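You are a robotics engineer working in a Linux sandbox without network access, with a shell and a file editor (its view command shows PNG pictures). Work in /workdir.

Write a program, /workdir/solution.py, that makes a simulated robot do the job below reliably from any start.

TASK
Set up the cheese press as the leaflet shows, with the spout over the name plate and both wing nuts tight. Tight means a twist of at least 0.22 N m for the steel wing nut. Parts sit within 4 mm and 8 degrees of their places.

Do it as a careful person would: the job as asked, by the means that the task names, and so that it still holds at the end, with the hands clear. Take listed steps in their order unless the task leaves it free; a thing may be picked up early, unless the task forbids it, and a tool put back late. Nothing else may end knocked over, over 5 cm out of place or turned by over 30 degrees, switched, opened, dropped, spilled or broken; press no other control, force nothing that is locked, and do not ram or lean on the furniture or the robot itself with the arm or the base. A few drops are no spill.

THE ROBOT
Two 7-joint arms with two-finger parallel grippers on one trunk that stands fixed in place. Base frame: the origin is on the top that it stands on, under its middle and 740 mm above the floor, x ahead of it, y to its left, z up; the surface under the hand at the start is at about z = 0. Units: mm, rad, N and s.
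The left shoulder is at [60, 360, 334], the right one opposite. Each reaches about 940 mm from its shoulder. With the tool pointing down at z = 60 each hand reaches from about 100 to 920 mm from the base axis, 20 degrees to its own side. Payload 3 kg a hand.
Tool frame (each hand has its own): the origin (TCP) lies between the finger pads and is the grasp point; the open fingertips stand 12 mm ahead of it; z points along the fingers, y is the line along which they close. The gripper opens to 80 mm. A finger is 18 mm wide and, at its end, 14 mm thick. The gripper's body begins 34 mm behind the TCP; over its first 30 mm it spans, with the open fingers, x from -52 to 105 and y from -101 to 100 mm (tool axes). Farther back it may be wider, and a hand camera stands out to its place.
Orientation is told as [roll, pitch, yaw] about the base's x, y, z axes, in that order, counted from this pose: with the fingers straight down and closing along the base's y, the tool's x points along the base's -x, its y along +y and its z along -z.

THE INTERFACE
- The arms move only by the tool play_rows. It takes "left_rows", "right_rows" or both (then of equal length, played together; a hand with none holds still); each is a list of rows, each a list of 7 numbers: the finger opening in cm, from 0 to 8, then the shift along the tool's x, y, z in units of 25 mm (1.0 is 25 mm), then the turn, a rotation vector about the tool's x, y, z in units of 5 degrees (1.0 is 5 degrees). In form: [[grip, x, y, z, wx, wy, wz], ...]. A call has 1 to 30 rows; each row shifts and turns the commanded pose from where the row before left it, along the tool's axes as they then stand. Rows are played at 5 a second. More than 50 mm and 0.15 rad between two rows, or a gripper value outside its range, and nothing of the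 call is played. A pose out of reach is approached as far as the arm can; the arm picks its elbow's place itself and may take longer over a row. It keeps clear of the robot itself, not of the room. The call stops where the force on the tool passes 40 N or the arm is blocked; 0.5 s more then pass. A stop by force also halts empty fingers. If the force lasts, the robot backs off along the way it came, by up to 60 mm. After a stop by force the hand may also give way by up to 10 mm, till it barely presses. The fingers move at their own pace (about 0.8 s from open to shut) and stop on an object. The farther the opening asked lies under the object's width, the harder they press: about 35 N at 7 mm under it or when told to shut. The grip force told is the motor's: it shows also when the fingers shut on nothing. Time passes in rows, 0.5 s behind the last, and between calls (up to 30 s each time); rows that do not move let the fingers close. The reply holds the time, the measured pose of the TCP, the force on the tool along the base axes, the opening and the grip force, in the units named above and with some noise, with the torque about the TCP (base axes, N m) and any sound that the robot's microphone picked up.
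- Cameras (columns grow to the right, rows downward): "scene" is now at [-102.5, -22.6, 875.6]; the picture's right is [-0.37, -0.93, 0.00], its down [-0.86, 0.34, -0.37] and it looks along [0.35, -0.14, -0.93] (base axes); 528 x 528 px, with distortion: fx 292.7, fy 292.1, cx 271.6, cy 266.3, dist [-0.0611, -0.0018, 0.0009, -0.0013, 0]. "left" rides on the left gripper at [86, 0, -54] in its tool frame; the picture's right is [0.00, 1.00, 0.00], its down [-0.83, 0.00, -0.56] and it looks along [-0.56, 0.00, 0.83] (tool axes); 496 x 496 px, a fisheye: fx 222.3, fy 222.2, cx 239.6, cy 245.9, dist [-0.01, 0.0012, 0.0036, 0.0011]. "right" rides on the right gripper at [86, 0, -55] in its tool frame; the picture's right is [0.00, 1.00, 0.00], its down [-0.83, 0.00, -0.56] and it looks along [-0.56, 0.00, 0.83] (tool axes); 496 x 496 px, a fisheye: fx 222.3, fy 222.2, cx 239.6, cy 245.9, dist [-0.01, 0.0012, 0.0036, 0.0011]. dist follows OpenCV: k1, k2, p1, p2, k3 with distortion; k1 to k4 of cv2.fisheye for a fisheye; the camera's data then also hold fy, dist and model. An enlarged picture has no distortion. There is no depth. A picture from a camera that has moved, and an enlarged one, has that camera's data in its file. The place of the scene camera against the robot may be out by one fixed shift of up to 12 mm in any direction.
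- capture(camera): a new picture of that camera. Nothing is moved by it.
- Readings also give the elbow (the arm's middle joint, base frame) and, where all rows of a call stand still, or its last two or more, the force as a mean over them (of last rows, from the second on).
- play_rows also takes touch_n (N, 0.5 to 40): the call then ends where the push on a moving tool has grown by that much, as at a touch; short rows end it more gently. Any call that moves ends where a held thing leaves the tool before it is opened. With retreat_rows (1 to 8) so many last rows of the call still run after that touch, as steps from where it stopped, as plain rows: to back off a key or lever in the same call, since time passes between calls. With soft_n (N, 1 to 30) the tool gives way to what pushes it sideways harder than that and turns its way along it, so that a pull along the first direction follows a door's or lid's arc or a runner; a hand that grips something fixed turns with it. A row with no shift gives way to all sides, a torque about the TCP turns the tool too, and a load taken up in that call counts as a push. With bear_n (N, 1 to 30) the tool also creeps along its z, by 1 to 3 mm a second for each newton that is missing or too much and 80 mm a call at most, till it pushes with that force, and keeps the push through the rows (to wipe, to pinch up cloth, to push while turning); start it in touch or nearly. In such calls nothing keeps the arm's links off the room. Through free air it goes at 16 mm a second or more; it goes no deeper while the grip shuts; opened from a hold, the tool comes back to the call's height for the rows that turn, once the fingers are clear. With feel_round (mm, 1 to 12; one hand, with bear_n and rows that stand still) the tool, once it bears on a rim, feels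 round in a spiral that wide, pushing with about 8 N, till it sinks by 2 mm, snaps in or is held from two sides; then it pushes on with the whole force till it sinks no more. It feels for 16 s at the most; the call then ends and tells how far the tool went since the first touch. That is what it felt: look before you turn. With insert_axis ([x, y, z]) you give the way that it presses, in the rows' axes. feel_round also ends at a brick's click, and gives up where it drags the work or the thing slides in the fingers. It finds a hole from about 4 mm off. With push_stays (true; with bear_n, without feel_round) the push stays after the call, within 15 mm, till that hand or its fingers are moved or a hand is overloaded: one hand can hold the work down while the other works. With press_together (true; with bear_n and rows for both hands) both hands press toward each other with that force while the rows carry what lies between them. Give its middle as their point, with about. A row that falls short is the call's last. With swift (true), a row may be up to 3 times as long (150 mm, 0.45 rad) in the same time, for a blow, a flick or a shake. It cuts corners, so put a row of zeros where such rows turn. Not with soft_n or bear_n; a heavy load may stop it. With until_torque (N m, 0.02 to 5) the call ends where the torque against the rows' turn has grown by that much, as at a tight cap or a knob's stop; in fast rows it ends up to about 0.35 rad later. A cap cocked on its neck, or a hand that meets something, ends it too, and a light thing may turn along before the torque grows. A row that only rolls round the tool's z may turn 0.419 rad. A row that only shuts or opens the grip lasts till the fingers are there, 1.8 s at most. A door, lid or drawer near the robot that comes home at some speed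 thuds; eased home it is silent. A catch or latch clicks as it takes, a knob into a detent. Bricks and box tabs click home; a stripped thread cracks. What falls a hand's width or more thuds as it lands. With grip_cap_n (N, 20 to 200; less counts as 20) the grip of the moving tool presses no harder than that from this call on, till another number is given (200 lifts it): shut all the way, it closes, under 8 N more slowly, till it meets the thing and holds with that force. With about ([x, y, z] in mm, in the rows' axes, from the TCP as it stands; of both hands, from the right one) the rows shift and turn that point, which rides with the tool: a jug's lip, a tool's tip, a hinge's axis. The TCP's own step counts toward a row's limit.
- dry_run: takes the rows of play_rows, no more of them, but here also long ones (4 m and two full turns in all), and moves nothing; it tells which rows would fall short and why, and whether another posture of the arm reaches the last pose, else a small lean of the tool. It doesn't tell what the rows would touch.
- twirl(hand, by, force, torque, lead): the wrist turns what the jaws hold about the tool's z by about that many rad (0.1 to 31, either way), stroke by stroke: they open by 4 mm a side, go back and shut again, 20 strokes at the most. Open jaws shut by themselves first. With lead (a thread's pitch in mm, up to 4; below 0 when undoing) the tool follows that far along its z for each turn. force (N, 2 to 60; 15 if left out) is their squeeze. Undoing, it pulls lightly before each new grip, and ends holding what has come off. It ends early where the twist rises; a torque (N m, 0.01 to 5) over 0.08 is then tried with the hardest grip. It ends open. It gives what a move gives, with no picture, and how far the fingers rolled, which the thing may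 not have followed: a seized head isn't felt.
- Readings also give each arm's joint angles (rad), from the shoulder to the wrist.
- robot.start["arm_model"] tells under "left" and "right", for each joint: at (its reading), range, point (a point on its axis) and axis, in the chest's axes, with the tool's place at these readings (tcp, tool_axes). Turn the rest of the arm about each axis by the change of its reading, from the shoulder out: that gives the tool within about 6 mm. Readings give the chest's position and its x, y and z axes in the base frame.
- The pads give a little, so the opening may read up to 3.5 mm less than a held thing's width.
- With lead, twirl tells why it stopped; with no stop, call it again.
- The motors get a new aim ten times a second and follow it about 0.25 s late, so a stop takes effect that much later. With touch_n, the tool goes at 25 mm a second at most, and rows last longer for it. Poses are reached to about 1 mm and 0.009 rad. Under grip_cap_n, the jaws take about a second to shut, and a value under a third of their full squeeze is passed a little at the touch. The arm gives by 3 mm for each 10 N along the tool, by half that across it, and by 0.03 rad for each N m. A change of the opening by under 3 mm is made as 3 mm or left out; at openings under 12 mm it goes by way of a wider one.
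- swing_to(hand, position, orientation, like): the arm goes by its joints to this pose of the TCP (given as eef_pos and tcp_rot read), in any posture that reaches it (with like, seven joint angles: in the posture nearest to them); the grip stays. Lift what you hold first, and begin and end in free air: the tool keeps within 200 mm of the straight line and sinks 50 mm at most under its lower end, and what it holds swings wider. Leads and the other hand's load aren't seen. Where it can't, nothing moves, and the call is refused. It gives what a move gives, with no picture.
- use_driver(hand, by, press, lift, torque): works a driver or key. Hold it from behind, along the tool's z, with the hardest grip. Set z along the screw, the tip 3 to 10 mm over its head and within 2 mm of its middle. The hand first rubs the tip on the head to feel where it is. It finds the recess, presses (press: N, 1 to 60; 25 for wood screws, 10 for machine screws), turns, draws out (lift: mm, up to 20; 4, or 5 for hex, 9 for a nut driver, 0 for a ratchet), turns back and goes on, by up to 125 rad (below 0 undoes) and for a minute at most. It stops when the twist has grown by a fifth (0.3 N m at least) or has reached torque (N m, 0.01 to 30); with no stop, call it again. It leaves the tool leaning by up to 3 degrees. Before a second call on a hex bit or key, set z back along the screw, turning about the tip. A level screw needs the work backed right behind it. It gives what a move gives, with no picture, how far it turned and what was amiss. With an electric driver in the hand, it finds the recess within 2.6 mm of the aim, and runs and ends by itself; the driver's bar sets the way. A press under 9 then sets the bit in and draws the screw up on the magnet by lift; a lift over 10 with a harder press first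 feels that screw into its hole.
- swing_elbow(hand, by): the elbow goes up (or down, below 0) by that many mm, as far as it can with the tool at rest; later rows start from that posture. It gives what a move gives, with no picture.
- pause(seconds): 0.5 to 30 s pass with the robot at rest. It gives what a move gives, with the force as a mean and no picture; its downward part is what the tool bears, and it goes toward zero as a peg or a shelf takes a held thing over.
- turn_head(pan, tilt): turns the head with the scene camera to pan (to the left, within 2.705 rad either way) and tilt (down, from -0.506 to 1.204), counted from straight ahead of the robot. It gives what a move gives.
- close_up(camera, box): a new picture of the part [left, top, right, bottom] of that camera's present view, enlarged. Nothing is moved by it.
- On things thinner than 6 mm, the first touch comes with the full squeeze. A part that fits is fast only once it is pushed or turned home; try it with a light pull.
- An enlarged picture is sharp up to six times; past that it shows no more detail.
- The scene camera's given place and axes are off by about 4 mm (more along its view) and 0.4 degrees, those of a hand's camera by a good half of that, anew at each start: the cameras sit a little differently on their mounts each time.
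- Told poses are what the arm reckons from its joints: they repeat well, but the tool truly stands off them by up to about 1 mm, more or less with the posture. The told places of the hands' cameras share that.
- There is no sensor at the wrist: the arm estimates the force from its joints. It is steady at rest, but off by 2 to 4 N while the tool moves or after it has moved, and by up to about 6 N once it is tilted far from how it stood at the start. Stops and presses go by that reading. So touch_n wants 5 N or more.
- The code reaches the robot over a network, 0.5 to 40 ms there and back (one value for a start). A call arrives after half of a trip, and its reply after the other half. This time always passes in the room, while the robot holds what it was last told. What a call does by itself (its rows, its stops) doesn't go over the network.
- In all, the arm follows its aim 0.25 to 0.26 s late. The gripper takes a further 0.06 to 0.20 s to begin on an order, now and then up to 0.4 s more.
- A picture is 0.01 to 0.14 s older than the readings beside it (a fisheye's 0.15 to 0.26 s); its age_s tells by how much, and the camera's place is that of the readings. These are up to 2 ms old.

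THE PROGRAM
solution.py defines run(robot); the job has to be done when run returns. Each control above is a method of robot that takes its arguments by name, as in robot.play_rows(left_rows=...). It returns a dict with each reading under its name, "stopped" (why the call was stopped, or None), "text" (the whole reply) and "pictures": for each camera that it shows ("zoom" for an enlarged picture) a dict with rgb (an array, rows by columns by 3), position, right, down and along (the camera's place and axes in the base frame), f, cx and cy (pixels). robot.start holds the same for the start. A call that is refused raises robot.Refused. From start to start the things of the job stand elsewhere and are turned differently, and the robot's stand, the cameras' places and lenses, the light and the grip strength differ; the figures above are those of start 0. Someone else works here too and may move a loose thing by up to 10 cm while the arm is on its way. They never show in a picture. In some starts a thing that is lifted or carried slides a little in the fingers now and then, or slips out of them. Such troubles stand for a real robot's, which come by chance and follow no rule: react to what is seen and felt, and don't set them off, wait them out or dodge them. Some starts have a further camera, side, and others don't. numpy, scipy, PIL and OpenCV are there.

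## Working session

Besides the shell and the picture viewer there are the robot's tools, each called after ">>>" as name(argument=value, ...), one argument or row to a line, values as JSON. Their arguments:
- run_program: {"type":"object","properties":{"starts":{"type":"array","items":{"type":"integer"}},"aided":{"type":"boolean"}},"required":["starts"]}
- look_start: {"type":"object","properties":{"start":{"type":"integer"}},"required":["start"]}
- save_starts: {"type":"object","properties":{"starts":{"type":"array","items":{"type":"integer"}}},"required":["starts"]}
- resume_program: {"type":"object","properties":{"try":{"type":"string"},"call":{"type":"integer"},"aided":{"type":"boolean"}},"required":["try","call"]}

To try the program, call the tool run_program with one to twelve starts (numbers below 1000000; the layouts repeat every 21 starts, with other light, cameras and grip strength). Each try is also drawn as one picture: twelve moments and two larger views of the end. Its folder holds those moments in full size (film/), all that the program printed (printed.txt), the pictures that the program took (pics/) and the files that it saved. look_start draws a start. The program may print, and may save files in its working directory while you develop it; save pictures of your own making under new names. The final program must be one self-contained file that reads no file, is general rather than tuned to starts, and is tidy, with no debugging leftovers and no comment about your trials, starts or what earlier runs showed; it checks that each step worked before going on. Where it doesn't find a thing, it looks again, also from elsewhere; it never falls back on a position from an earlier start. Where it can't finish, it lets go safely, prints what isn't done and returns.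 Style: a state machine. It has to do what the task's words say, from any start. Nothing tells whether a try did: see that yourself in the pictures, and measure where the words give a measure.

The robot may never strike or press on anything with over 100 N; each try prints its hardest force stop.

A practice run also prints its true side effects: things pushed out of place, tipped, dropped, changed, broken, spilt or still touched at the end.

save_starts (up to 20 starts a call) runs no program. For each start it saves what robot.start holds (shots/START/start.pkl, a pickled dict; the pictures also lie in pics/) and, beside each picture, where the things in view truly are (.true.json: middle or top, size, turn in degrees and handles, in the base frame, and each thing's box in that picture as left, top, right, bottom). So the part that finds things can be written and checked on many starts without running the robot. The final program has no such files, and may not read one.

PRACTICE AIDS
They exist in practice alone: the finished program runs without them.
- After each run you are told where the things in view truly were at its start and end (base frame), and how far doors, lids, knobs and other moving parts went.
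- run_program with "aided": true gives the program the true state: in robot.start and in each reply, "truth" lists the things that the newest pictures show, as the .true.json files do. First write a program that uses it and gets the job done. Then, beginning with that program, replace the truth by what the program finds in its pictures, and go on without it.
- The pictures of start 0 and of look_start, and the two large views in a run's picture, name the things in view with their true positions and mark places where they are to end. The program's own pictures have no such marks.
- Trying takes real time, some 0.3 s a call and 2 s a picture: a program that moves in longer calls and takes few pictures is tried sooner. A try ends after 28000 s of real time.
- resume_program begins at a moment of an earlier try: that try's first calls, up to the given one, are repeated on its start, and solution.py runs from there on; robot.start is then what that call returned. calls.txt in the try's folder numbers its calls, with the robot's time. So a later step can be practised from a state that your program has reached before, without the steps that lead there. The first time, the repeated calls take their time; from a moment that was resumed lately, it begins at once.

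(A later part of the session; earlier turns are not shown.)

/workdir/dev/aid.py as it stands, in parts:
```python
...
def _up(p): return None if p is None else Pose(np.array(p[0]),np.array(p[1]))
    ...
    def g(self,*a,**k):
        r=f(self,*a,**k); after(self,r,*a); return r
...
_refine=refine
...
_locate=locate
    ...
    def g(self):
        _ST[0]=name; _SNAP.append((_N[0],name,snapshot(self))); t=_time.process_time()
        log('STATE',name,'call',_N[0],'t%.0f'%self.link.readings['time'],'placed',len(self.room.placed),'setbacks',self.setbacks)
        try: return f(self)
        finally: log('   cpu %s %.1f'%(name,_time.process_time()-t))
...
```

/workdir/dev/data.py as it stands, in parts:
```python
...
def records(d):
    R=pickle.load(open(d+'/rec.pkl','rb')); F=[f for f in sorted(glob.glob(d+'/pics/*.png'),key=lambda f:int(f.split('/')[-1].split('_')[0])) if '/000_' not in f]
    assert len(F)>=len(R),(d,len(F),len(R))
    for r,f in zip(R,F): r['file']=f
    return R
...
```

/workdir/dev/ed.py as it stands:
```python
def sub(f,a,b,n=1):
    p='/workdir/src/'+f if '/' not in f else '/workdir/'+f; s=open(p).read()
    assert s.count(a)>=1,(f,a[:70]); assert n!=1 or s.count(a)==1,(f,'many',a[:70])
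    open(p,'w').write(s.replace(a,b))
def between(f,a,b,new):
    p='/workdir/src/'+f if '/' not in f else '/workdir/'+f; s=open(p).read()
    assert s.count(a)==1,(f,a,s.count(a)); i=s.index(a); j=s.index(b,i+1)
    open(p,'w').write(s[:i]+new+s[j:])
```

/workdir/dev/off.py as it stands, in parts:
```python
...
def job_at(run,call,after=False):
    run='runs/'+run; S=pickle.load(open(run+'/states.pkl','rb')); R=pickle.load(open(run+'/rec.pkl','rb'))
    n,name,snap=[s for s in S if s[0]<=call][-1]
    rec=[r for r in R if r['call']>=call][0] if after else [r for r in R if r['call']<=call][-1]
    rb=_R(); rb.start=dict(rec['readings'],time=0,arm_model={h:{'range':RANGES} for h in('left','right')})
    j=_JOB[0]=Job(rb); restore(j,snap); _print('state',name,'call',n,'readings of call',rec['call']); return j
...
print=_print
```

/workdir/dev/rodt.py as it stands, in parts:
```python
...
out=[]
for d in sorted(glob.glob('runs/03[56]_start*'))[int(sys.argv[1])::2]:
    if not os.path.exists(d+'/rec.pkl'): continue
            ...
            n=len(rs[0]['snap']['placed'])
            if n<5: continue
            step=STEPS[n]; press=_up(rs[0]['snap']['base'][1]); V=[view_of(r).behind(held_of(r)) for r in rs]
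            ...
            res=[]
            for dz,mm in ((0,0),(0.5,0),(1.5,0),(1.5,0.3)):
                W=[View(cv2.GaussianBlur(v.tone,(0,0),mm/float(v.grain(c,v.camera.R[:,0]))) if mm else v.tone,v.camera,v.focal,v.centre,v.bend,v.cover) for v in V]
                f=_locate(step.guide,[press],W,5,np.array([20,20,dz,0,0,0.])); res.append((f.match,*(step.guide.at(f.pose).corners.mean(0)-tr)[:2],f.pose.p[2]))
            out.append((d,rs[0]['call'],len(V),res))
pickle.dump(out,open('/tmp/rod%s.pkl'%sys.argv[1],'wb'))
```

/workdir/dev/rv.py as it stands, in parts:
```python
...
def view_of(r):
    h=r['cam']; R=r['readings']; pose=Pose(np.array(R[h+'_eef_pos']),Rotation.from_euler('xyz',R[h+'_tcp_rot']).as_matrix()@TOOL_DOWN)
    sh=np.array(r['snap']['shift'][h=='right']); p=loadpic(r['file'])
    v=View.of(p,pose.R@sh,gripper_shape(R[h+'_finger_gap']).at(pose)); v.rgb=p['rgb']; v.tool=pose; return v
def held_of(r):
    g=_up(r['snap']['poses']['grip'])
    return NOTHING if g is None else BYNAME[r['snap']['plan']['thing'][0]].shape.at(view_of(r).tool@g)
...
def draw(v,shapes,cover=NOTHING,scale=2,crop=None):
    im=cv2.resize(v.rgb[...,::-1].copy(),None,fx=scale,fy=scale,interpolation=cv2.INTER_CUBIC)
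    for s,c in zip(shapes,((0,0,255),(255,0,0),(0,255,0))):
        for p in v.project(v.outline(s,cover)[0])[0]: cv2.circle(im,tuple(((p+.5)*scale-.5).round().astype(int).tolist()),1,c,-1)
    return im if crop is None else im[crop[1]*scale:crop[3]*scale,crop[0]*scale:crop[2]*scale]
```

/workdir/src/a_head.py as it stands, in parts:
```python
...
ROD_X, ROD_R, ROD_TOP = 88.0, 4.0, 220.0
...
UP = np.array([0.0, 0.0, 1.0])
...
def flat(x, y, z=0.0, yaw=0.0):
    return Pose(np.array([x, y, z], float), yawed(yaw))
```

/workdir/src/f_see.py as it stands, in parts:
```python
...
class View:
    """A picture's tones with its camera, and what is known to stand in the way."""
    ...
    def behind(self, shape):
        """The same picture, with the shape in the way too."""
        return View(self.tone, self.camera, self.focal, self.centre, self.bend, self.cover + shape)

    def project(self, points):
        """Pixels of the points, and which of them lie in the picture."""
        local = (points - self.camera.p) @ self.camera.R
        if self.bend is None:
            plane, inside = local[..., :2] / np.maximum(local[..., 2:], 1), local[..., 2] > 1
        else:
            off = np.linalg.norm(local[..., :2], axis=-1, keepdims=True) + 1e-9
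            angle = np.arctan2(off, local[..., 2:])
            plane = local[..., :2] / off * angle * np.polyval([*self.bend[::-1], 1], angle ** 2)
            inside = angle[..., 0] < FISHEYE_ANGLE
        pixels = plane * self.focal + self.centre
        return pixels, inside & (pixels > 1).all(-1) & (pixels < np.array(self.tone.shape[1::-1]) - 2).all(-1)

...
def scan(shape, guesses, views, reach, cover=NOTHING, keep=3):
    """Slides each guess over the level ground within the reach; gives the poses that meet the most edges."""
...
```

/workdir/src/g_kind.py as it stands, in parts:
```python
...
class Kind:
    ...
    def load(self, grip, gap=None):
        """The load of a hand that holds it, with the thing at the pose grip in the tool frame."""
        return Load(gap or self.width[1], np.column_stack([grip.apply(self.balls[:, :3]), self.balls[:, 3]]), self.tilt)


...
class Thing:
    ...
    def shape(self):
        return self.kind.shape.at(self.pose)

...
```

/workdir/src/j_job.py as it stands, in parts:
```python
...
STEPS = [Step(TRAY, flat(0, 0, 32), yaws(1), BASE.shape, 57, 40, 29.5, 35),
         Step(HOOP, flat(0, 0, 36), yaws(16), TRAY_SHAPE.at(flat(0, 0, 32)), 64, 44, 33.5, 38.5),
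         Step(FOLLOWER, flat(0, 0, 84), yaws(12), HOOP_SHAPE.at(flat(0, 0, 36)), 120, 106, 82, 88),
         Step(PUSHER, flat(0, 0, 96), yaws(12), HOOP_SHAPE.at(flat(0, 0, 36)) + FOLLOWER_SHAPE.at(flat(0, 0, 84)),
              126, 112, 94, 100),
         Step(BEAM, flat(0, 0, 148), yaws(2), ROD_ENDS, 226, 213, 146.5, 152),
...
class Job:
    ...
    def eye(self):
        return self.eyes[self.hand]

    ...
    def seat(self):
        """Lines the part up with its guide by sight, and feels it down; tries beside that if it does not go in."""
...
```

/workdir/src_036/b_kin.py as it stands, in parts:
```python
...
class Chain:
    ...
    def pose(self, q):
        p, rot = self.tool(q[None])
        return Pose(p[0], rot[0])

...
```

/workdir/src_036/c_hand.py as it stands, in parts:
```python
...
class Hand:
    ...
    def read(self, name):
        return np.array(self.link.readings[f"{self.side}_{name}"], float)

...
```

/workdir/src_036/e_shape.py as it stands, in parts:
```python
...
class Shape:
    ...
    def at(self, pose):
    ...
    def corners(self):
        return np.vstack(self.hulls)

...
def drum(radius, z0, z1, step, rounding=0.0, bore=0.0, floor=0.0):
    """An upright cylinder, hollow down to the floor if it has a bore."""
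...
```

```bash
cd /workdir && awk '/placed 7/{f=1} f' runs/037_start84/log.txt | grep -v "cpu\|=found [a-v]" | cut -c1-190 | head -90
```

```text
STATE choose call 369 t362 placed 7 setbacks 0
=plan wing nut right cost 5.5 (1.3 0.1) press grasp [-0. -8. 17.] lean 1.00 [ 0.15 -0.14 -0.56  2.9  -0.66  0.88 -0.29] [ 0.66  0.21 -0.01  2.04  0.59  1.73 -2.61]
STATE approach call 369 t362 placed 7 setbacks 0
  #370 swing l t364.1 p[493.0, 87.5, 454.3] r[0.028, 0.196, -0.787] F[0.6, -0.2, -0.6] T[-0.19, 0.04, -0.13] g33.5/0   qerr 0.04 [ 0.39 -0.04  0.19  1.76 -0.06  1.6  -0.2 ]
  #371 swing l t365.6 p[409.5, 360.5, 621.3] r[-0.002, 0.347, -0.002] F[2.8, -0.2, -0.8] T[-0.24, 0.13, -0.22] g33.5/0   qerr 0.02 [ 0.02 -0.28 -0.01  1.57 -0.    2.2   0.  ]
  #372 swing r t368.8 p[269.9, -501.9, 106.4] r[0.002, 0.569, 0.455] F[0.4, 0.5, 0.5] T[0.01, 0.3, -0.12] g58.1/0   qerr 0.06 [ 0.09 -0.13 -0.5   2.9  -0.64  0.87 -0.3 ]
  #373 play_ r t370.0 p[269.7, -501.8, 106.0] r[0.002, 0.569, 0.454] F[0.0, 0.8, -0.2] T[-0.03, 0.34, -0.03] g55.1/0    
  #375 pic 123 {'camera': 'right'}
  #376 pic 124 {'camera': 'right', 'box': [204, 243, 277, 317]}
   locate m0.76 n96 moved [-2.1  0.1  0. ] 2.7deg
=refit wing nut True m0.76 n96 at [ 262.5 -503.4    8.4] err [ 1.5  0.6 -0.6] yaw -61/119.0 tilt 90/90
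  #377 play_ r t371.9 p[268.1, -500.6, 106.0] r[0.002, 0.569, 0.503] F[-1.9, 0.5, -0.5] T[-0.18, -0.13, 0.07] g55.1/0    
  #378 play_ r t375.0 p[267.4, -500.6, 40.7] r[0.002, 0.57, 0.503] F[-1.2, 1.8, 0.3] T[-0.1, -0.04, 0.0] g55.1/0 {'touch_n': 8}   
  #380 pic 125 {'camera': 'right'}
  #381 pic 126 {'camera': 'right', 'box': [199, 256, 283, 341]}
   locate m0.78 n98 moved [-0.2 -0.2  0. ] 0.0deg
=refit wing nut True m0.78 n98 at [ 262.4 -503.6    8.4] err [ 1.4  0.4 -0.6] yaw -61/119.0 tilt 90/90
STATE grasp call 381 t376 placed 7 setbacks 0
  #382 play_ r t376.9 p[267.3, -500.7, 40.8] r[0.004, 0.569, 0.502] F[-0.9, 1.7, 0.2] T[-0.1, 0.0, -0.02] g55.1/0    
  #383 play_ r t377.6 p[267.3, -500.7, 41.8] r[0.004, 0.569, 0.502] F[-0.9, 2.0, 0.0] T[-0.23, 0.03, 0.03] g55.1/0    
  #384 play_ r t379.6 p[267.3, -500.8, 15.5] r[0.004, 0.571, 0.503] F[-0.4, 0.1, 0.3] T[-0.09, -0.18, -0.04] g55.1/0 {'touch_n': 6.0}   
  #385 play_ r t381.2 p[267.3, -500.9, 15.4] r[0.004, 0.571, 0.503] F[-0.5, 0.2, 0.4] T[-0.1, -0.18, -0.04] g41.0/35    
  #387 pic 127 {'camera': 'right'}
  #388 pic 128 {'camera': 'right', 'box': [193, 261, 292, 360]}
  #389 play_ r t384.5 p[266.8, -501.2, 105.1] r[0.002, 0.571, 0.501] F[-0.3, 1.3, -0.7] T[-0.1, -0.04, -0.04] g41.0/36    
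STATE carry call 389 t384 placed 7 setbacks 0
  #391 pic 129 {'camera': 'right'}
  #392 pic 130 {'camera': 'right', 'box': [187, 256, 296, 365]}
=grip wing nut [0.81, 0.84, 0.83, 0.83, 0.83, 0.15, 0.82, 0.83, 0.83, 0.53, 0.67, 0.63, 0.7] [10.6 -0.5 15.2] at [ 261.9 -504.1   97.9] err [ 0.9 -0.1 -0.1] yaw -61/119.0 tilt 90/90
  #393 swing r t390.6 p[323.5, -6.6, 271.8] r[0.019, -1.002, 3.074] F[1.8, 1.9, 1.1] T[-0.22, 0.03, 0.27] g41.0/35   qerr 0.04 [ 0.62  0.21  0.03  2.04  0.58  1.73 -2.6 ]
STATE seat call 393 t391 placed 7 setbacks 0
  #395 pic 131 {'camera': 'right'}
  #396 pic 132 {'camera': 'right', 'box': [188, 259, 300, 371]}
=grip wing nut [0.84, 0.83, 0.3, 0.82, 0.26, 0.8, 0.83, 0.75, 0.56, 0.68, 0.65, 0.71] [11.7 -1.4 15.5] at [316.4  -4.6 265.4] err [ 0.4  1.4 -0.6] yaw 87/-93.0 tilt 2/1
   locate m0.74 n448 moved [2.9 1.  0. ] 0.1deg
=press True at [314.3 -92.6 111.1] err [3.3 1.4 1.1] yaw -93/-93.0 tilt 0/0
  #397 play_ r t392.7 p[326.9, -6.4, 271.9] r[0.019, -1.028, 3.072] F[-1.5, 1.3, -0.3] T[-0.07, 0.01, -0.13] g41.0/36    
  #398 play_ r t393.8 p[328.2, 23.4, 252.2] r[0.019, -1.028, 3.072] F[-1.0, -1.4, 0.8] T[-0.02, -0.08, -0.26] g41.0/36    
  #400 pic 133 {'camera': 'right'}
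  #401 pic 134 {'camera': 'right', 'box': [187, 256, 299, 369]}
=grip wing nut [0.85, 0.34, 0.82, 0.39, 0.3, 0.83, 0.8, 0.81, 0.57, 0.67, 0.67, 0.7] [11.7 -1.4 15.5] at [320.9  25.  245.4] err [-0.1  1.  -0.6] yaw 87/-93.0 tilt 0/2
  #402 pic 135 {'camera': 'right', 'box': [277, 222, 327, 272]}
  #403 play_ r t396.4 p[326.2, -24.7, 251.7] r[0.019, -1.028, 3.072] F[-0.2, -0.1, -0.4] T[-0.19, -0.04, -0.05] g41.0/36    
  #405 pic 136 {'camera': 'right'}
  #406 pic 137 {'camera': 'right', 'box': [186, 256, 298, 369]}
=grip wing nut [0.85, 0.55, 0.84, 0.62, 0.24, 0.83, 0.8, 0.81, 0.57, 0.67, 0.67, 0.71] [11.7 -1.4 15.5] at [318.8 -22.7 245. ] err [ 0.8  1.3 -1. ] yaw 87/-93.0 tilt 0/2
  #407 pic 138 {'camera': 'right', 'box': [180, 224, 230, 274]}
   locate m0.56 n72 moved [-4.7  0.1  0.1] 0.0deg
  #408 play_ r t398.5 p[321.6, -5.9, 251.6] r[0.021, -1.03, 3.072] F[0.1, 0.1, -0.9] T[-0.08, 0.14, -0.03] g41.0/36    
  #409 play_ r t399.2 p[322.0, -5.8, 243.6] r[0.019, -1.028, 3.072] F[0.7, 1.1, 0.2] T[-0.06, -0.06, -0.13] g41.0/36    
  #410 play_ r t399.9 p[321.4, -7.1, 244.6] r[0.019, -1.028, 3.072] F[0.5, 1.2, 0.3] T[-0.14, -0.1, -0.03] g41.0/36    
  #411 play_ r t400.6 p[322.1, -6.0, 243.4] r[0.019, -1.028, 3.072] F[0.3, 0.6, 0.6] T[-0.13, -0.12, 0.12] g41.0/36    
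  #412 play_ r t402.6 p[323.0, -6.3, 235.2] r[0.021, -1.026, 3.07] F[2.6, 1.0, -0.6] T[-0.14, -0.25, 0.1] g41.0/36 {'touch_n': 6.0} ["stopped in row 7 (right hand): the force on the tool cha
  #413 play_ r t403.3 p[321.7, -5.8, 237.2] r[0.019, -1.028, 3.072] F[-0.3, 0.8, 1.0] T[-0.22, -0.15, 0.01] g41.0/36    
  #414 play_ r t404.4 p[322.5, -5.8, 235.7] r[0.004, -1.026, 3.094] F[-0.3, 1.9, 1.1] T[-0.24, -0.06, 0.04] g41.0/36 {'touch_n': 6.0} ["stopped in row 3 (right hand): the force on the tool c
=let_in wing nut False foot 217.6
  #415 play_ r t405.2 p[321.4, -6.2, 244.6] r[0.004, -1.024, 3.094] F[0.7, 0.8, 0.2] T[-0.14, -0.07, 0.0] g41.0/36    
  #416 play_ r t405.9 p[321.5, -6.4, 244.2] r[0.019, -1.028, 3.072] F[0.4, 1.3, -1.5] T[-0.09, 0.21, -0.05] g41.0/36    
  #417 play_ r t407.0 p[322.1, 24.1, 252.7] r[0.021, -1.028, 3.072] F[-0.5, -0.2, 0.7] T[-0.12, -0.2, -0.13] g41.0/36    
  #419 pic 139 {'camera': 'right'}
  #420 pic 140 {'camera': 'right', 'box': [186, 257, 298, 369]}
=grip wing nut [0.83, 0.83, 0.82, 0.4, 0.32, 0.82, 0.82, 0.81, 0.56, 0.67, 0.67, 0.7] [11.7 -1.4 15.5] at [315.   25.6 246.1] err [ 0.   1.6 -0.9] yaw 87/-93.0 tilt 0/1
  #421 pic 141 {'camera': 'right', 'box': [278, 221, 328, 271]}
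  #422 play_ r t409.6 p[320.0, -24.5, 252.4] r[0.019, -1.028, 3.072] F[0.6, 0.7, 0.7] T[-0.18, 0.01, -0.13] g41.0/36    
  #424 pic 142 {'camera': 'right'}
  #425 pic 143 {'camera': 'right', 'box': [187, 256, 299, 369]}
=grip wing nut [0.85, 0.48, 0.84, 0.43, 0.2, 0.84, 0.81, 0.82, 0.6, 0.69, 0.65, 0.7] [11.7 -1.4 15.5] at [312.8 -22.7 245.7] err [-0.2  1.3 -1.3] yaw 87/-93.0 tilt 0/1
  #426 pic 144 {'camera': 'right', 'box': [180, 223, 230, 273]}
   locate m0.64 n72 moved [-2.8  0.8 -0.6] 0.0deg
  #427 play_ r t411.7 p[319.9, -5.5, 252.5] r[0.021, -1.028, 3.072] F[0.5, 0.2, -0.2] T[-0.09, -0.08, -0.13] g41.0/36    
  #428 play_ r t412.4 p[320.5, -5.6, 244.4] r[0.019, -1.028, 3.072] F[0.9, 0.0, -0.6] T[-0.1, -0.02, 0.0] g41.0/36    
  #429 play_ r t413.1 p[320.4, -5.6, 244.5] r[0.019, -1.028, 3.072] F[0.8, 0.0, -0.5] T[-0.09, -0.04, -0.02] g41.0/36    
  #430 play_ r t413.8 p[320.4, -5.6, 244.4] r[0.019, -1.028, 3.072] F[0.8, -0.1, -0.6] T[-0.1, -0.03, -0.01] g41.0/36    
  #431 play_ r t415.6 p[319.5, -5.7, 236.9] r[0.019, -1.028, 3.072] F[-0.1, -0.5, 1.2] T[-0.06, -0.11, -0.25] g41.0/36 {'touch_n': 6.0} ["stopped in row 6 (right hand): the force on the tool
  #432 play_ r t416.3 p[319.3, -6.0, 238.5] r[0.019, -1.028, 3.072] F[-0.4, -0.3, 0.3] T[0.05, -0.27, -0.08] g41.0/36    
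  #433 play_ r t417.5 p[319.8, -5.7, 237.0] r[0.009, -1.028, 3.087] F[-0.3, 1.4, 2.8] T[-0.09, -0.2, -0.07] g41.0/36 {'touch_n': 6.0} ["stopped in row 4 (right hand): the force on the tool c
=let_in wing nut False foot 218.9
  #434 play_ r t418.2 p[319.7, -5.8, 243.7] r[0.007, -1.028, 3.089] F[0.3, -0.6, -0.5] T[0.04, 0.01, -0.17] g41.0/36    
  #435 play_ r t419.0 p[318.7, -5.4, 243.4] r[0.009, -1.028, 3.087] F[0.1, 0.2, -0.5] T[-0.03, -0.03, 0.01] g41.0/35    
  #436 play_ r t420.1 p[320.4, 24.3, 252.4] r[0.011, -1.028, 3.079] F[-0.1, -1.0, -1.5] T[0.03, 0.1, -0.1] g41.0/36    
  #438 pic 145 {'camera': 'right'}
  #439 pic 146 {'camera': 'right', 'box': [187, 257, 299, 369]}
=grip wing nut [0.83, 0.36, 0.81, 0.4, 0.31, 0.81, 0.83, 0.8, 0.57, 0.67, 0.67, 0.69] [11.7 -1.4 15.5] at [313.2  26.1 245.7] err [ 0.2  1.1 -1.3] yaw 87/-93.0 tilt 0/1
  #440 pic 147 {'camera': 'right', 'box': [278, 222, 328, 272]}
  #441 play_ r t422.7 p[318.2, -23.7, 252.2] r[0.011, -1.028, 3.079] F[0.9, 1.5, 0.8] T[-0.16, 0.03, 0.13] g41.0/36    
  #443 pic 148 {'camera': 'right'}
  #444 pic 149 {'camera': 'right', 'box': [186, 257, 299, 369]}
=grip wing nut [0.85, 0.71, 0.84, 0.69, 0.21, 0.83, 0.84, 0.81, 0.6, 0.68, 0.64, 0.7] [11.7 -1.4 15.5] at [311.1 -21.8 245.4] err [ 0.1  1.2 -0.6] yaw 87/-93.0 tilt 0/1
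  #445 pic 150 {'camera': 'right', 'box': [181, 223, 231, 273]}
   locate m0.69 n72 moved [-5.1 -3.6  0. ] 0.0deg
```

```bash
cd /workdir && awk '/#445 /{f=1} f' runs/037_start84/log.txt | grep -v "cpu\|=found [a-v]\| pic \|play_\|swing\|=grip" | cut -c1-170 | head -50; cat > /tmp/t2.py <<'EOF'
exec(open('/workdir/dev/off.py').read())
R=records('runs/037_start84')
j=job_at('037_start84',402)
step=j.step; press=j.room.base.pose
RR=[r for r in R if r['call'] in(402,407)]
V=[view_of(r).behind(held_of(r)) for r in RR]
mid=lambda p:step.guide.at(p).corners.mean(0)
print([v.camera.p for v in V],mid(press)); F=np.array([20,20,1.5,0,0,0.])
for G in ([V[0]],[V[1]],V):
    S,pitch=scan(step.guide,[press],G,5)
    for s in S:
        f=_refine(step.guide,s,G,F,1.5*pitch); g=_refine(step.guide,s,V,F,1.5*pitch); print(len(G),mid(s),'own',mid(f.pose),round(f.match,2),'both',mid(g.pose),round(g.match,2))
f=_locate(step.guide,[press],V,5,F)
for v,r in zip(V,RR): v.rgb=view_of(r).rgb
cv2.imwrite('/tmp/o.png',np.hstack([draw(v,[step.guide.at(f.pose),step.guide.at(press)],scale=1) for v in V]))
EOF
python3 /tmp/t2.py
```

```text
   locate m0.69 n72 moved [-5.1 -3.6  0. ] 0.0deg
=let_in wing nut True foot 211.2
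STATE check call 454 t434 placed 7 setbacks 0
   locate m0.25 n96 moved [9.5 3.  0. ] 2.7deg
=refit wing nut False m0.29 n96 at [305.3  -7.4 220.4] err [ 46.3  27.6 180.4] yaw 87/-139.0 tilt 0/90
!! check: the wing nut is not seen at its place
STATE recover call 458 t436 placed 7 setbacks 1
STATE survey call 460 t440 placed 7 setbacks 1
=press True at [313.  -93.1 111.1] err [2.  0.9 1.1] yaw -93/-93.0 tilt 0/0
=found wing nut 0.81 at [ 146.1 -195.2    8.4] err [ 4.1 -1.2 -0.6] yaw -22/-22.0 tilt 90/90
=clutter 569.0 [[567.0, 499.0, 1.0, 60.0, 46.0, 12.0, 0.0, 175.0, 0.0], [706.0, 408.0, 2.0, 46.0, 62.0, 12.0, 0.0, 175.0, 0.0], [711.0, 282.0, 2.0, 62.0, 57.0, 12.0, 0.0,
STATE choose call 478 t449 placed 7 setbacks 1
=plan wing nut right cost 12.2 (5.0 0.1) press grasp [-0. -5. 16.] lean 1.57 [ 0.76  0.14  0.51  2.87  2.71 -0.16  0.51] [ 0.6   0.52 -0.03  1.85  0.79  2.18 -2.63]
STATE approach call 478 t449 placed 7 setbacks 1
   locate m0.75 n98 moved [-3.9  1.6  0. ] 0.3deg
=refit wing nut True m0.75 n98 at [ 142.3 -193.6    8.4] err [ 0.3  0.4 -0.6] yaw 158/-22.0 tilt 90/90
   locate m0.76 n100 moved [0.2 0.9 0. ] 0.2deg
=refit wing nut True m0.75 n100 at [ 142.6 -192.9    8.4] err [ 0.6  1.1 -0.6] yaw 159/-22.0 tilt 90/90
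STATE grasp call 490 t469 placed 7 setbacks 1
STATE carry call 499 t478 placed 7 setbacks 1
STATE seat call 509 t490 placed 7 setbacks 1
   locate m0.57 n121 moved [12.6 -2.9  0. ] 4.2deg
=press True at [325.5 -96.  111.1] err [14.5 -2.   1.1] yaw -89/-93.0 tilt 0/0
   locate m0.39 n72 moved [-1.7 -3.2  0. ] 0.0deg
=let_in wing nut False foot 218.9
   locate m0.63 n35 moved [2.7 3.7 0. ] 0.0deg
=let_in wing nut True foot 210.5
STATE check call 544 t514 placed 7 setbacks 1
   locate m0.19 n96 moved [-0.4 -4.   0. ] 0.2deg
=refit wing nut False m0.18 n96 at [328.   -4.3 220.4] err [ 69.   30.7 180.4] yaw 91/-139.0 tilt 0/90
!! check: the wing nut is not seen at its place
STATE recover call 548 t516 placed 7 setbacks 2
STATE survey call 550 t521 placed 7 setbacks 2
=press True at [317.1 -92.4 111.1] err [6.1 1.6 1.1] yaw -90/-93.0 tilt 0/0
=found wing nut 0.38 at [325.   43.1  11.4] err [ 0.  -3.9 -3.6] yaw -8/88.0 tilt 0/38
=clutter 569.0 [[567.0, 499.0, 1.0, 60.0, 46.0, 12.0, 0.0, 175.0, 0.0], [706.0, 408.0, 2.0, 46.0, 62.0, 12.0, 0.0, 175.0, 0.0], [711.0, 284.0, 2.0, 60.0, 57.0, 12.0, 0.0,
STATE choose call 570 t531 placed 7 setbacks 2
!! choose: no arm can move the wing nut
STATE recover call 570 t531 placed 7 setbacks 3
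STATE survey call 571 t543 placed 7 setbacks 3
=press True at [313.7 -93.9 111.1] err [2.7 0.1 1.1] yaw -92/-93.0 tilt 0/0
=found wing nut 0.42 at [325.   43.3  11.4] err [-0.  -3.7 -3.6] yaw -8/88.0 tilt 0/38
=clutter 569.0 [[567.0, 500.0, 1.0, 59.0, 47.0, 12.0, 0.0, 175.0, 0.0], [706.0, 408.0, 2.0, 46.0, 62.0, 12.0, 0.0, 175.0, 0.0], [711.0, 284.0, 2.0, 60.0, 57.0, 12.0, 0.0,
STATE choose call 589 t548 placed 7 setbacks 3
=plan wing nut left cost 9.1 (5.8 0.1) press grasp [-0. -7. 20.] lean 0.55 [ 0.49  0.07  0.38  2.69  1.56  0.38 -2.34] [ 0.74 -0.12  0.02  2.38  0.58  1.15 -2.21]
STATE approach call 589 t548 placed 7 setbacks 3
   locate m0.40 n96 moved [0.3 2.2 0. ] 1.9deg
   locate m0.43 n86 moved [  3.8 -16.6   0. ] -131.8deg
   locate m0.46 n68 moved [  4.7 -10.6   0. ] -66.5deg
   locate m0.45 n94 moved [  1.4 -17.7  -0. ] -149.5deg
state seat call 393 readings of call 402
[array([427.61,  21.01, 205.3 ]), array([425.21, -27.19, 205.  ])] [316.5   -5.77 211.5 ]
1 [311.5   -5.77 211.5 ] own [307.24  -6.91 211.34] 0.83 both [311.81  -5.8  210.83] 0.56
1 [313.17  -5.22 211.5 ] own [315.72  -4.39 211.57] 0.58 both [314.64  -4.74 210.55] 0.73
1 [311.5   -4.11 211.5 ] own [307.96  -3.38 211.42] 0.86 both [314.62  -4.72 210.55] 0.73
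1 [313.17  -4.66 211.5 ] own [308.45  -3.49 211.36] 0.86 both [314.61  -4.72 210.55] 0.73
2 [313.72  -4.66 211.5 ] own [314.63  -4.72 210.55] 0.73 both [314.63  -4.72 210.55] 0.73
2 [315.39  -5.22 211.5 ] own [316.7   -5.07 211.44] 0.58 both [316.7   -5.07 211.44] 0.58
```

View /tmp/o.png

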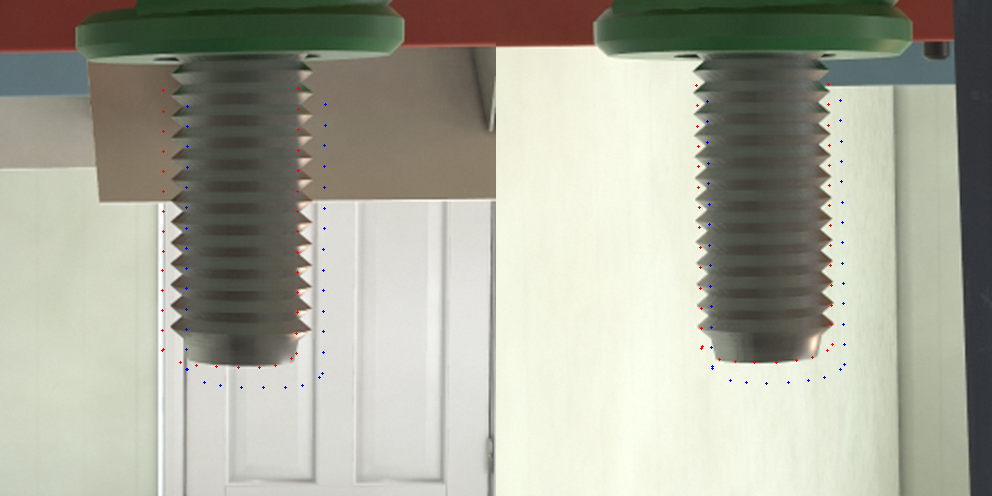

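```bash
cd /workdir && cat > /tmp/e.py <<'EOF'
exec(open('/workdir/dev/ed.py').read())
sub('f_see.py','''    def project(self, points):
''','''    def smeared(self, points, span):
        """The same picture, averaged over the span as that shows at the most central of the points."""
        pixels, ends = self.project(points)[0], self.project(points + span)[0]
        way = (ends - pixels)[np.linalg.norm(pixels - len(self.tone) / 2, axis=1).argmin()]
        shifted = [cv2.warpAffine(self.tone, np.column_stack([np.eye(2), way * part]), self.tone.shape[1::-1],
                                  borderMode=cv2.BORDER_REPLICATE) for part in np.linspace(-0.45, 0.45, 10)]
        return View(np.mean(shifted, 0), self.camera, self.focal, self.centre, self.bend, self.cover)

    def project(self, points):
''')
EOF
python3 /tmp/e.py
python3 - <<'EOF'
s=open('/workdir/dev/rodt.py').read()
s=s.replace("03[56]_start","03[567]_start").replace("if n<5: continue","if n<5 or len(rs)!=2: continue")
a=s.index("            for dz,mm in"); b=s.index("            out.append")
s=s[:a]+'''            for P,r,reach in ((0,3.9,5),(1.25,3.9,5),(1.25,3.75,5),(1.25,3.75,9)):
                G=drum(r, ROD_TOP - 17, ROD_TOP-0.3*(r<3.8), 1.2, 1); G.edges=G.edges[G.edges[:,8]>=0]; G=G.at(flat(*step.seat.p[:2]))
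                W=[v.smeared(G.at(press).corners,UP*P) if P else v for v in V]
                f=_locate(G,[press],W,reach,np.array([20,20,1.5,0,0,0.])); res.append((f.match,*(G.at(f.pose).corners.mean(0)-tr)[:2],f.pose.p[2]))
            res.append((V[0].camera.p[2],*(c-tr)[:2],0))
'''+s[b:]
open('/workdir/dev/rodt.py','w').write(s)
EOF
(OMP_NUM_THREADS=1 python3 dev/rodt.py 0 & OMP_NUM_THREADS=1 python3 dev/rodt.py 1; wait) 2>&1 | tail -5
cat > /tmp/t3.py <<'EOF'
import pickle,numpy as np
np.set_printoptions(precision=2,suppress=True,linewidth=220)
O=sum((pickle.load(open('/tmp/rod%d.pkl'%k,'rb')) for k in(0,1)),[]); O=[o for o in O if 'start80' not in o[0]]
A=np.array([o[3] for o in O]); side=A[:,-1,0]<250; print(len(O),side.sum())
for k in range(A.shape[1]-1):
  for c in (False,True):
    S=A[side==c]; e=np.linalg.norm(S[:,k,1:3],axis=1); print(k,'side' if c else 'steep','match pct',np.percentile(S[:,k,0],[0,5,25,50]),'err',np.percentile(e,[50,90,100]),'z',np.percentile(S[:,k,3],[5,50,95]))
for o,a in zip(O,A):
    if np.linalg.norm(a[:-1,1:3],axis=1).max()>2.2 or a[2,0]<0.6: print(o[0][5:],o[1],*a[:,:3].round(1 if 0 else 2))
EOF
python3 /tmp/t3.py
```

```text
95 17
0 steep match pct [0.74 0.81 0.88 0.9 ] err [0.82 1.59 2.77] z [-1.05 -0.39  0.29]
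0 side match pct [0.39 0.51 0.63 0.68] err [1.27 2.24 8.38] z [-1.12 -0.61  0.04]
1 steep match pct [0.73 0.78 0.87 0.9 ] err [0.82 1.58 2.77] z [-1.08 -0.41  0.21]
1 side match pct [0.39 0.44 0.56 0.69] err [1.42 1.92 8.43] z [-1.39 -0.69 -0.17]
2 steep match pct [0.71 0.77 0.81 0.83] err [0.83 1.65 5.32] z [-0.6  -0.03  0.6 ]
2 side match pct [0.46 0.52 0.7  0.77] err [1.2  1.71 6.89] z [-1.09 -0.43 -0.1 ]
3 steep match pct [0.71 0.76 0.8  0.82] err [0.81 1.61 5.1 ] z [-0.59 -0.05  0.56]
3 side match pct [0.54 0.63 0.71 0.77] err [1.09 1.55 1.76] z [-1.17 -0.56 -0.17]
036_start79 336 [ 0.88 -1.6   1.48] [ 0.87 -1.6   1.46] [ 0.79 -1.39  2.03] [ 0.78 -1.59  1.56] [316.81  -0.46   1.37]
037_start101 776 [0.54 0.45 1.04] [ 0.45 -0.77 -1.36] [ 0.53 -0.44 -0.54] [ 0.54 -0.43 -0.5 ] [226.27  -0.35  -0.61]
037_start97 332 [ 0.88 -0.52  0.2 ] [ 0.86 -0.5   0.2 ] [ 0.82 -4.85  2.19] [ 0.81 -4.64  2.11] [355.66  -1.55  -0.23]
036_start82 521 [ 0.68  0.16 -2.94] [ 0.58 -0.09 -1.8 ] [ 0.7  -0.83 -1.46] [ 0.69 -0.83 -1.46] [209.38  -0.87  -2.  ]
037_start84 518 [ 0.39  6.58 -5.19] [ 0.39  6.65 -5.18] [ 0.46  2.32 -6.49] [0.72 0.4  1.01] [158.65   8.3   -1.94]
037_start88 467 [ 0.9  -2.32  1.52] [ 0.89 -2.32  1.51] [ 0.86 -2.32  1.51] [ 0.78 -1.85  0.51] [343.06  -1.17  -0.91]
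```

```bash
cd /workdir && python3 - <<'EOF'
s=open('/workdir/dev/rodt.py').read()
s=s.replace("((0,3.9,5),(1.25,3.9,5),(1.25,3.75,5),(1.25,3.75,9))","((1.25,3.9,9),(1.25,3.82,9),(1.25,3.82,12),(1.25,3.65,9))").replace("0.3*(r<3.8)","0.3")
open('/workdir/dev/rodt.py','w').write(s)
EOF
(OMP_NUM_THREADS=1 python3 dev/rodt.py 0 & OMP_NUM_THREADS=1 python3 dev/rodt.py 1; wait) 2>&1 | tail -5; python3 /tmp/t3.py
cat > /tmp/t2.py <<'EOF'
exec(open('/workdir/dev/off.py').read())
ims=[]
for run,c in (('037_start97',332),('037_start101',776)):
    R=[r for r in records('runs/'+run) if r['call'] in(c,c+5)]
    step=STEPS[len(R[0]['snap']['placed'])]; press=_up(R[0]['snap']['base'][1])
    V=[view_of(r).behind(held_of(r)) for r in R]
    f=_locate(step.guide,[press],V,5,np.array([20,20,1.5,0,0,0.]))
    for v,r in zip(V,R): v.rgb=view_of(r).rgb
    print([v.camera.p for v in V],step.guide.at(press).corners.mean(0))
    ims.append(np.hstack([draw(v,[step.guide.at(f.pose),step.guide.at(press)],scale=1) for v in V]))
cv2.imwrite('/tmp/o.png',np.vstack(ims))
EOF
python3 /tmp/t2.py
```

```text
95 17
0 steep match pct [0.72 0.78 0.87 0.89] err [0.82 1.59 2.18] z [-0.86 -0.28  0.41]
0 side match pct [0.44 0.51 0.58 0.69] err [1.28 1.72 9.11] z [-1.17 -0.57  0.02]
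1 steep match pct [0.72 0.78 0.84 0.86] err [0.79 1.53 3.12] z [-0.73 -0.12  0.54]
1 side match pct [0.5  0.58 0.66 0.74] err [1.12 1.41 1.53] z [-1.13 -0.55 -0.16]
2 steep match pct [0.72 0.78 0.84 0.86] err [0.8  1.56 2.2 ] z [-0.72 -0.14  0.54]
2 side match pct [0.49 0.58 0.66 0.75] err [1.1  1.41 1.58] z [-1.13 -0.55 -0.16]
3 steep match pct [0.68 0.72 0.75 0.77] err [0.85 1.75 5.46] z [-0.5  -0.    0.61]
3 side match pct [0.58 0.66 0.73 0.79] err [1.18 1.65 1.87] z [-1.25 -0.5  -0.11]
036_start79 336 [ 0.87 -1.6   1.48] [ 0.83 -1.6   1.51] [ 0.83 -1.6   1.51] [ 0.75 -1.39  2.1 ] [316.81  -0.46   1.37]
037_start101 776 [ 0.44 -0.77 -1.36] [ 0.5  -0.54 -0.85] [ 0.49 -0.57 -0.9 ] [ 0.58 -0.3  -0.07] [226.27  -0.35  -0.61]
037_start103 300 [ 0.91 -0.3   2.1 ] [ 0.88 -0.29  2.09] [ 0.87 -0.29  2.12] [ 0.78 -0.02  2.77] [315.36   0.35   2.48]
037_start103 399 [0.52 0.53 0.55] [0.6  0.34 0.43] [0.6  0.35 0.41] [0.73 0.12 0.38] [226.06   0.69   1.87]
037_start97 332 [ 0.84  0.13 -0.06] [ 0.8   0.29 -0.13] [ 0.83 -0.27  0.12] [ 0.83 -4.95  2.29] [355.66  -1.55  -0.23]
037_start84 440 [ 0.69 -9.01 -1.35] [0.75 0.58 1.11] [0.75 0.56 1.11] [0.85 0.62 1.14] [205.51   3.68   1.35]
037_start88 467 [ 0.86 -1.92  0.58] [ 0.84 -2.46  1.91] [ 0.83 -1.86  0.53] [ 0.72 -1.77  0.51] [343.06  -1.17  -0.91]
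[array([123.75, -38.95, 355.66]), array([179.05, -68.85, 356.06])] [196.5 -75.3 211.5]
[array([358.27, 147.15, 226.27]), array([313.87, 164.65, 226.57])] [365.89 257.31 211.5 ]
```

View /tmp/o.png

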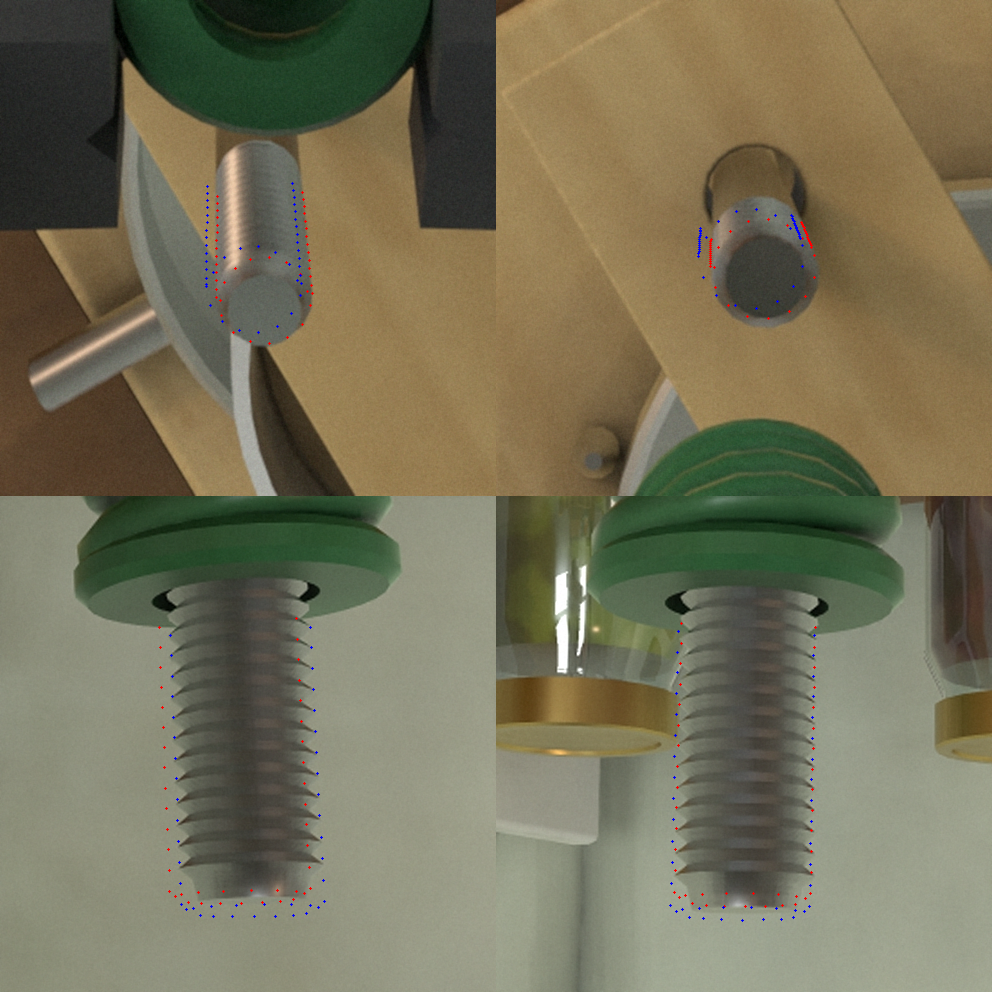

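```bash
cd /workdir && grep -v "cpu\|=found\| pic \|play_\|swing" runs/037_start87/log.txt | cut -c1-175 | awk '/placed 0/{f=1} f' | sed -n '8,32p'; echo ...; awk '/placed 4/{f=1} f' runs/037_start87/log.txt | grep -v "cpu\| pic " | cut -c1-185 | sed -n '1,3p;16,52p'
```

```text
STATE choose call 37 t37 placed 0 setbacks 0
=plan drip tray left cost 8.9 (0.6 6.6) press grasp [ 63. -17.  22.] lean 0.30 [-0.02 -0.1  -0.32  2.84 -0.3   0.68 -0.29] [ 1.52 -0.92 -0.86  2.84 -1.02  0.98 -2.06]
STATE approach call 37 t37 placed 0 setbacks 0
   locate m0.83 n182 moved [-0.2 -0.8 -0. ] -7.0deg
=refit drip tray True m0.83 n182 at [344.6 406.4  10. ] err [-0.4 -1.6  0. ] yaw 85/92.0 tilt 0/0
   locate m0.81 n165 moved [-0.3 -0.4  0. ] -2.3deg
=refit drip tray True m0.80 n165 at [344.3 405.5  10. ] err [-0.7 -2.5  0. ] yaw 83/92.0 tilt 0/0
STATE grasp call 49 t59 placed 0 setbacks 0
STATE carry call 58 t68 placed 0 setbacks 0
=grip drip tray [0.87, 0.83, 0.56, 0.63, 0.46, 0.48, 0.49, 0.5, 0.69, 0.82, 0.83, 0.57, 0.81, 0.82, 0.62] [ -5.3 -63.3  22.1] at [342.7 407.7 100.3] err [-0.3 -2.3 -0.7] yaw 8
STATE seat call 63 t74 placed 0 setbacks 0
=grip drip tray [0.86, 0.56, 0.55, 0.77, 0.42, 0.54, 0.53, 0.65, 0.86, 0.84, 0.56, 0.86, 0.63, 0.54] [ -4.6 -62.9  22.2] at [352.7 196.7 265.1] err [0.7 0.7 0.1] yaw -94/-85.0
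   locate m0.89 n141 moved [ 0.7 -3.7  0. ] -0.0deg
=press True at [367.2 193.3 111.1] err [ 1.2 -1.7  1.1] yaw -94/-93.0 tilt 0/0
=grip drip tray [0.87, 0.57, 0.61, 0.77, 0.41, 0.52, 0.53, 0.58, 0.88, 0.87, 0.57, 0.88, 0.87, 0.58] [ -4.6 -62.9  22.2] at [352.5 193.9  67.3] err [-0.5  0.9 -0.7] yaw -94/-8
   locate m0.86 n123 moved [-2.2  0.1  0. ] 0.3deg
   locate m0.86 n123 moved [-0.  0.  0.] -0.0deg
=let_in drip tray True foot 32.3
STATE check call 82 t93 placed 0 setbacks 0
   locate m0.85 n162 moved [-0.1 -0.4  0. ] -2.0deg
=refit drip tray True m0.85 n163 at [351.  194.2  42. ] err [-0.   1.2  0. ] yaw -95/-84.0 tilt 0/0
STATE choose call 86 t96 placed 1 setbacks 0
=plan curd hoop right cost 0.7 (0.0 0.3) press grasp [ 0. 44. 70.] lean 0.00 [ 0.84  0.04 -0.    2.54 -0.    0.57  0.05] [ 1.13  0.26 -0.    1.74  0.    1.14  0.02]
STATE approach call 86 t96 placed 1 setbacks 0
   locate m0.80 n134 moved [0.2 1.3 0. ] 0.0deg
...
STATE choose call 258 t264 placed 4 setbacks 0
=plan beam left cost 4.3 (0.3 2.7) press grasp [ 0.  0. 17.] lean 0.30 [ 1.21  0.31 -0.01  2.27 -0.09  0.86 -0.17] [ 0.63 -0.44 -0.02  2.67 -0.29  1.1  -0.85]
STATE approach call 258 t264 placed 4 setbacks 0
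  #270 play_ l t276.6 p[239.5, -79.5, 46.7] r[0.0, 0.298, -1.447] F[-2.5, -0.2, -0.4] T[0.05, -0.25, -0.14] g58.0/0    
  #271 play_ l t278.8 p[239.5, -79.1, 16.4] r[0.0, 0.298, -1.447] F[-2.7, 0.5, 0.9] T[0.17, 0.0, -0.09] g58.0/0 {'touch_n': 6.0}   
  #272 play_ l t279.9 p[239.4, -79.1, 16.4] r[0.0, 0.298, -1.447] F[-3.2, 0.8, 1.2] T[0.05, -0.03, -0.12] g34.0/43    
  #275 play_ l t283.0 p[239.1, -78.7, 106.5] r[0.0, 0.298, -1.447] F[-1.9, -0.2, -2.0] T[0.14, 0.06, -0.26] g34.0/42    
STATE carry call 275 t283 placed 4 setbacks 0
=grip beam [0.94, 0.9, 0.75, 0.73, 0.9, 0.76, 0.72, 0.89, 0.51] [-4.6  0.4 16.2] at [239.4 -78.4 100.2] err [ 0.4 -0.4 -0.8] yaw -83/97.0 tilt 0/0
  #278 swing l t285.4 p[238.8, -79.3, 246.6] r[0.002, 0.298, -1.447] F[-2.3, 0.5, -0.7] T[0.14, -0.16, -0.02] g34.0/41   qerr 0.02 [ 1.13  0.05  0.08  2.2  -0.08  1.19 -0.2 ]
  #279 swing l t287.8 p[366.8, 193.1, 271.8] r[-0.003, 0.291, -1.621] F[-1.4, 0.1, -1.3] T[0.24, -0.15, -0.21] g34.0/42   qerr 0.01 [ 0.62 -0.45 -0.01  2.67 -0.28  1.09 -0.86]
STATE seat call 279 t288 placed 4 setbacks 0
=grip beam [0.77, 0.66, 0.58, 0.78, 0.65, 0.58, 0.56, 0.45] [-4.6  0.4 16.2] at [367.3 193.3 266. ] err [ 0.3 -0.7 -1. ] yaw -93/87.0 tilt 0/0
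   locate m0.87 n122 moved [ -2.2 -14.5  -0. ] -0.6deg
=press True at [364.9 179.7 111.1] err [ -1.1 -15.3   1.1] yaw -93/-93.0 tilt 0/0
  #282 play_ l t290.5 p[364.6, 179.6, 271.4] r[-0.002, 0.292, -1.63] F[0.2, 0.2, -1.9] T[0.31, 0.09, 0.03] g34.0/42    
  #283 play_ l t291.9 p[330.8, 150.1, 251.2] r[-0.004, 0.292, -1.63] F[0.1, 0.1, -2.2] T[0.18, 0.13, 0.05] g34.0/42    
=grip beam [0.84, 0.75, 0.68, 0.83, 0.74, 0.67, 0.62, 0.67] [-4.6  0.4 16.2] at [331.4 150.3 245.6] err [ 0.4  0.3 -0.4] yaw -93/87.0 tilt 0/0
  #288 play_ l t294.8 p[409.8, 177.5, 251.1] r[0.003, 0.293, -1.63] F[-1.5, 0.6, -1.9] T[0.26, 0.02, 0.02] g34.0/42    
=grip beam [0.87, 0.74, 0.7, 0.86, 0.73, 0.7, 0.86, 0.71] [-4.6  0.4 16.2] at [409.9 177.5 245.2] err [-0.1 -0.5 -0.8] yaw -93/87.0 tilt 0/0
   locate m0.61 n165 moved [-2.1  7.3  0.2] 0.4deg
  #293 play_ l t297.8 p[362.3, 187.0, 250.6] r[0.005, 0.293, -1.622] F[-1.5, 0.9, -1.0] T[0.19, -0.02, -0.08] g34.0/42    
  #294 play_ l t298.5 p[362.8, 186.8, 242.7] r[0.005, 0.293, -1.622] F[-1.6, 0.4, -0.5] T[0.15, -0.06, -0.11] g34.0/42    
  #295 play_ l t299.3 p[362.7, 187.1, 243.1] r[0.005, 0.293, -1.622] F[-1.6, 0.5, -0.5] T[0.13, -0.02, -0.1] g34.0/42    
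  #296 play_ l t300.0 p[361.6, 187.0, 242.7] r[-0.006, 0.292, -1.623] F[-1.4, 0.4, -0.6] T[0.24, 0.01, -0.14] g34.0/42    
  #297 play_ l t301.8 p[361.8, 186.6, 235.7] r[-0.003, 0.298, -1.622] F[-1.5, -0.5, 2.5] T[0.15, -0.02, -0.08] g34.0/42 {'touch_n': 6.0} ["stopped in row 6 (left hand): the force on the
  #298 play_ l t302.5 p[361.5, 187.1, 236.8] r[-0.002, 0.29, -1.621] F[-2.0, -0.8, 0.4] T[0.14, -0.05, -0.07] g34.0/42    
  #299 play_ l t303.7 p[361.8, 186.7, 236.0] r[-0.002, 0.296, -1.622] F[-2.0, -1.1, 2.8] T[0.32, 0.06, 0.01] g34.0/42 {'touch_n': 6.0} ["stopped in row 3 (left hand): the force on the t
=let_in beam False foot 219.1
  #300 play_ l t304.5 p[362.0, 187.0, 243.0] r[0.0, 0.284, -1.621] F[-2.2, -0.5, -0.1] T[0.33, -0.05, -0.22] g34.0/43    
  #301 play_ l t305.2 p[361.9, 187.1, 242.8] r[0.0, 0.284, -1.621] F[-2.2, -0.5, -0.6] T[0.32, -0.06, -0.21] g34.0/42    
  #302 play_ l t306.2 p[361.6, 187.4, 250.9] r[0.0, 0.284, -1.621] F[-1.8, 0.2, -0.9] T[0.18, -0.09, -0.04] g34.0/42    
=grip beam [0.78, 0.65, 0.6, 0.78, 0.65, 0.6, 0.48, 0.45] [-4.6  0.4 16.2] at [362.1 187.6 244.8] err [ 0.1 -0.4 -1.2] yaw -93/87.0 tilt 0/1
   locate m0.00 n0 moved [0. 0. 0.] 0.0deg
  #307 play_ l t308.1 p[362.6, 188.8, 250.2] r[0.0, 0.284, -1.621] F[-2.2, 0.5, -0.8] T[0.01, -0.07, 0.07] g34.0/42    
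  #308 play_ l t308.9 p[363.0, 188.4, 243.0] r[0.0, 0.284, -1.621] F[-1.7, 1.2, -0.7] T[0.02, -0.01, -0.08] g34.0/42    
  #309 play_ l t309.6 p[361.7, 188.4, 242.3] r[0.0, 0.284, -1.621] F[-1.4, 0.7, -0.7] T[0.1, 0.12, -0.11] g34.0/42    
  #310 play_ l t310.3 p[362.9, 187.6, 243.0] r[0.0, 0.284, -1.621] F[-1.7, 0.2, -1.0] T[0.03, 0.12, -0.27] g34.0/42    
  #311 play_ l t312.1 p[362.7, 187.5, 235.8] r[0.0, 0.295, -1.621] F[-3.6, 0.1, 1.6] T[0.05, -0.16, -0.32] g34.0/42 {'touch_n': 6.0} ["stopped in row 6 (left hand): the force on the too
  #312 play_ l t312.8 p[362.7, 187.7, 237.6] r[0.002, 0.295, -1.621] F[-2.5, 0.5, -1.2] T[0.14, -0.09, -0.27] g34.0/42    
```

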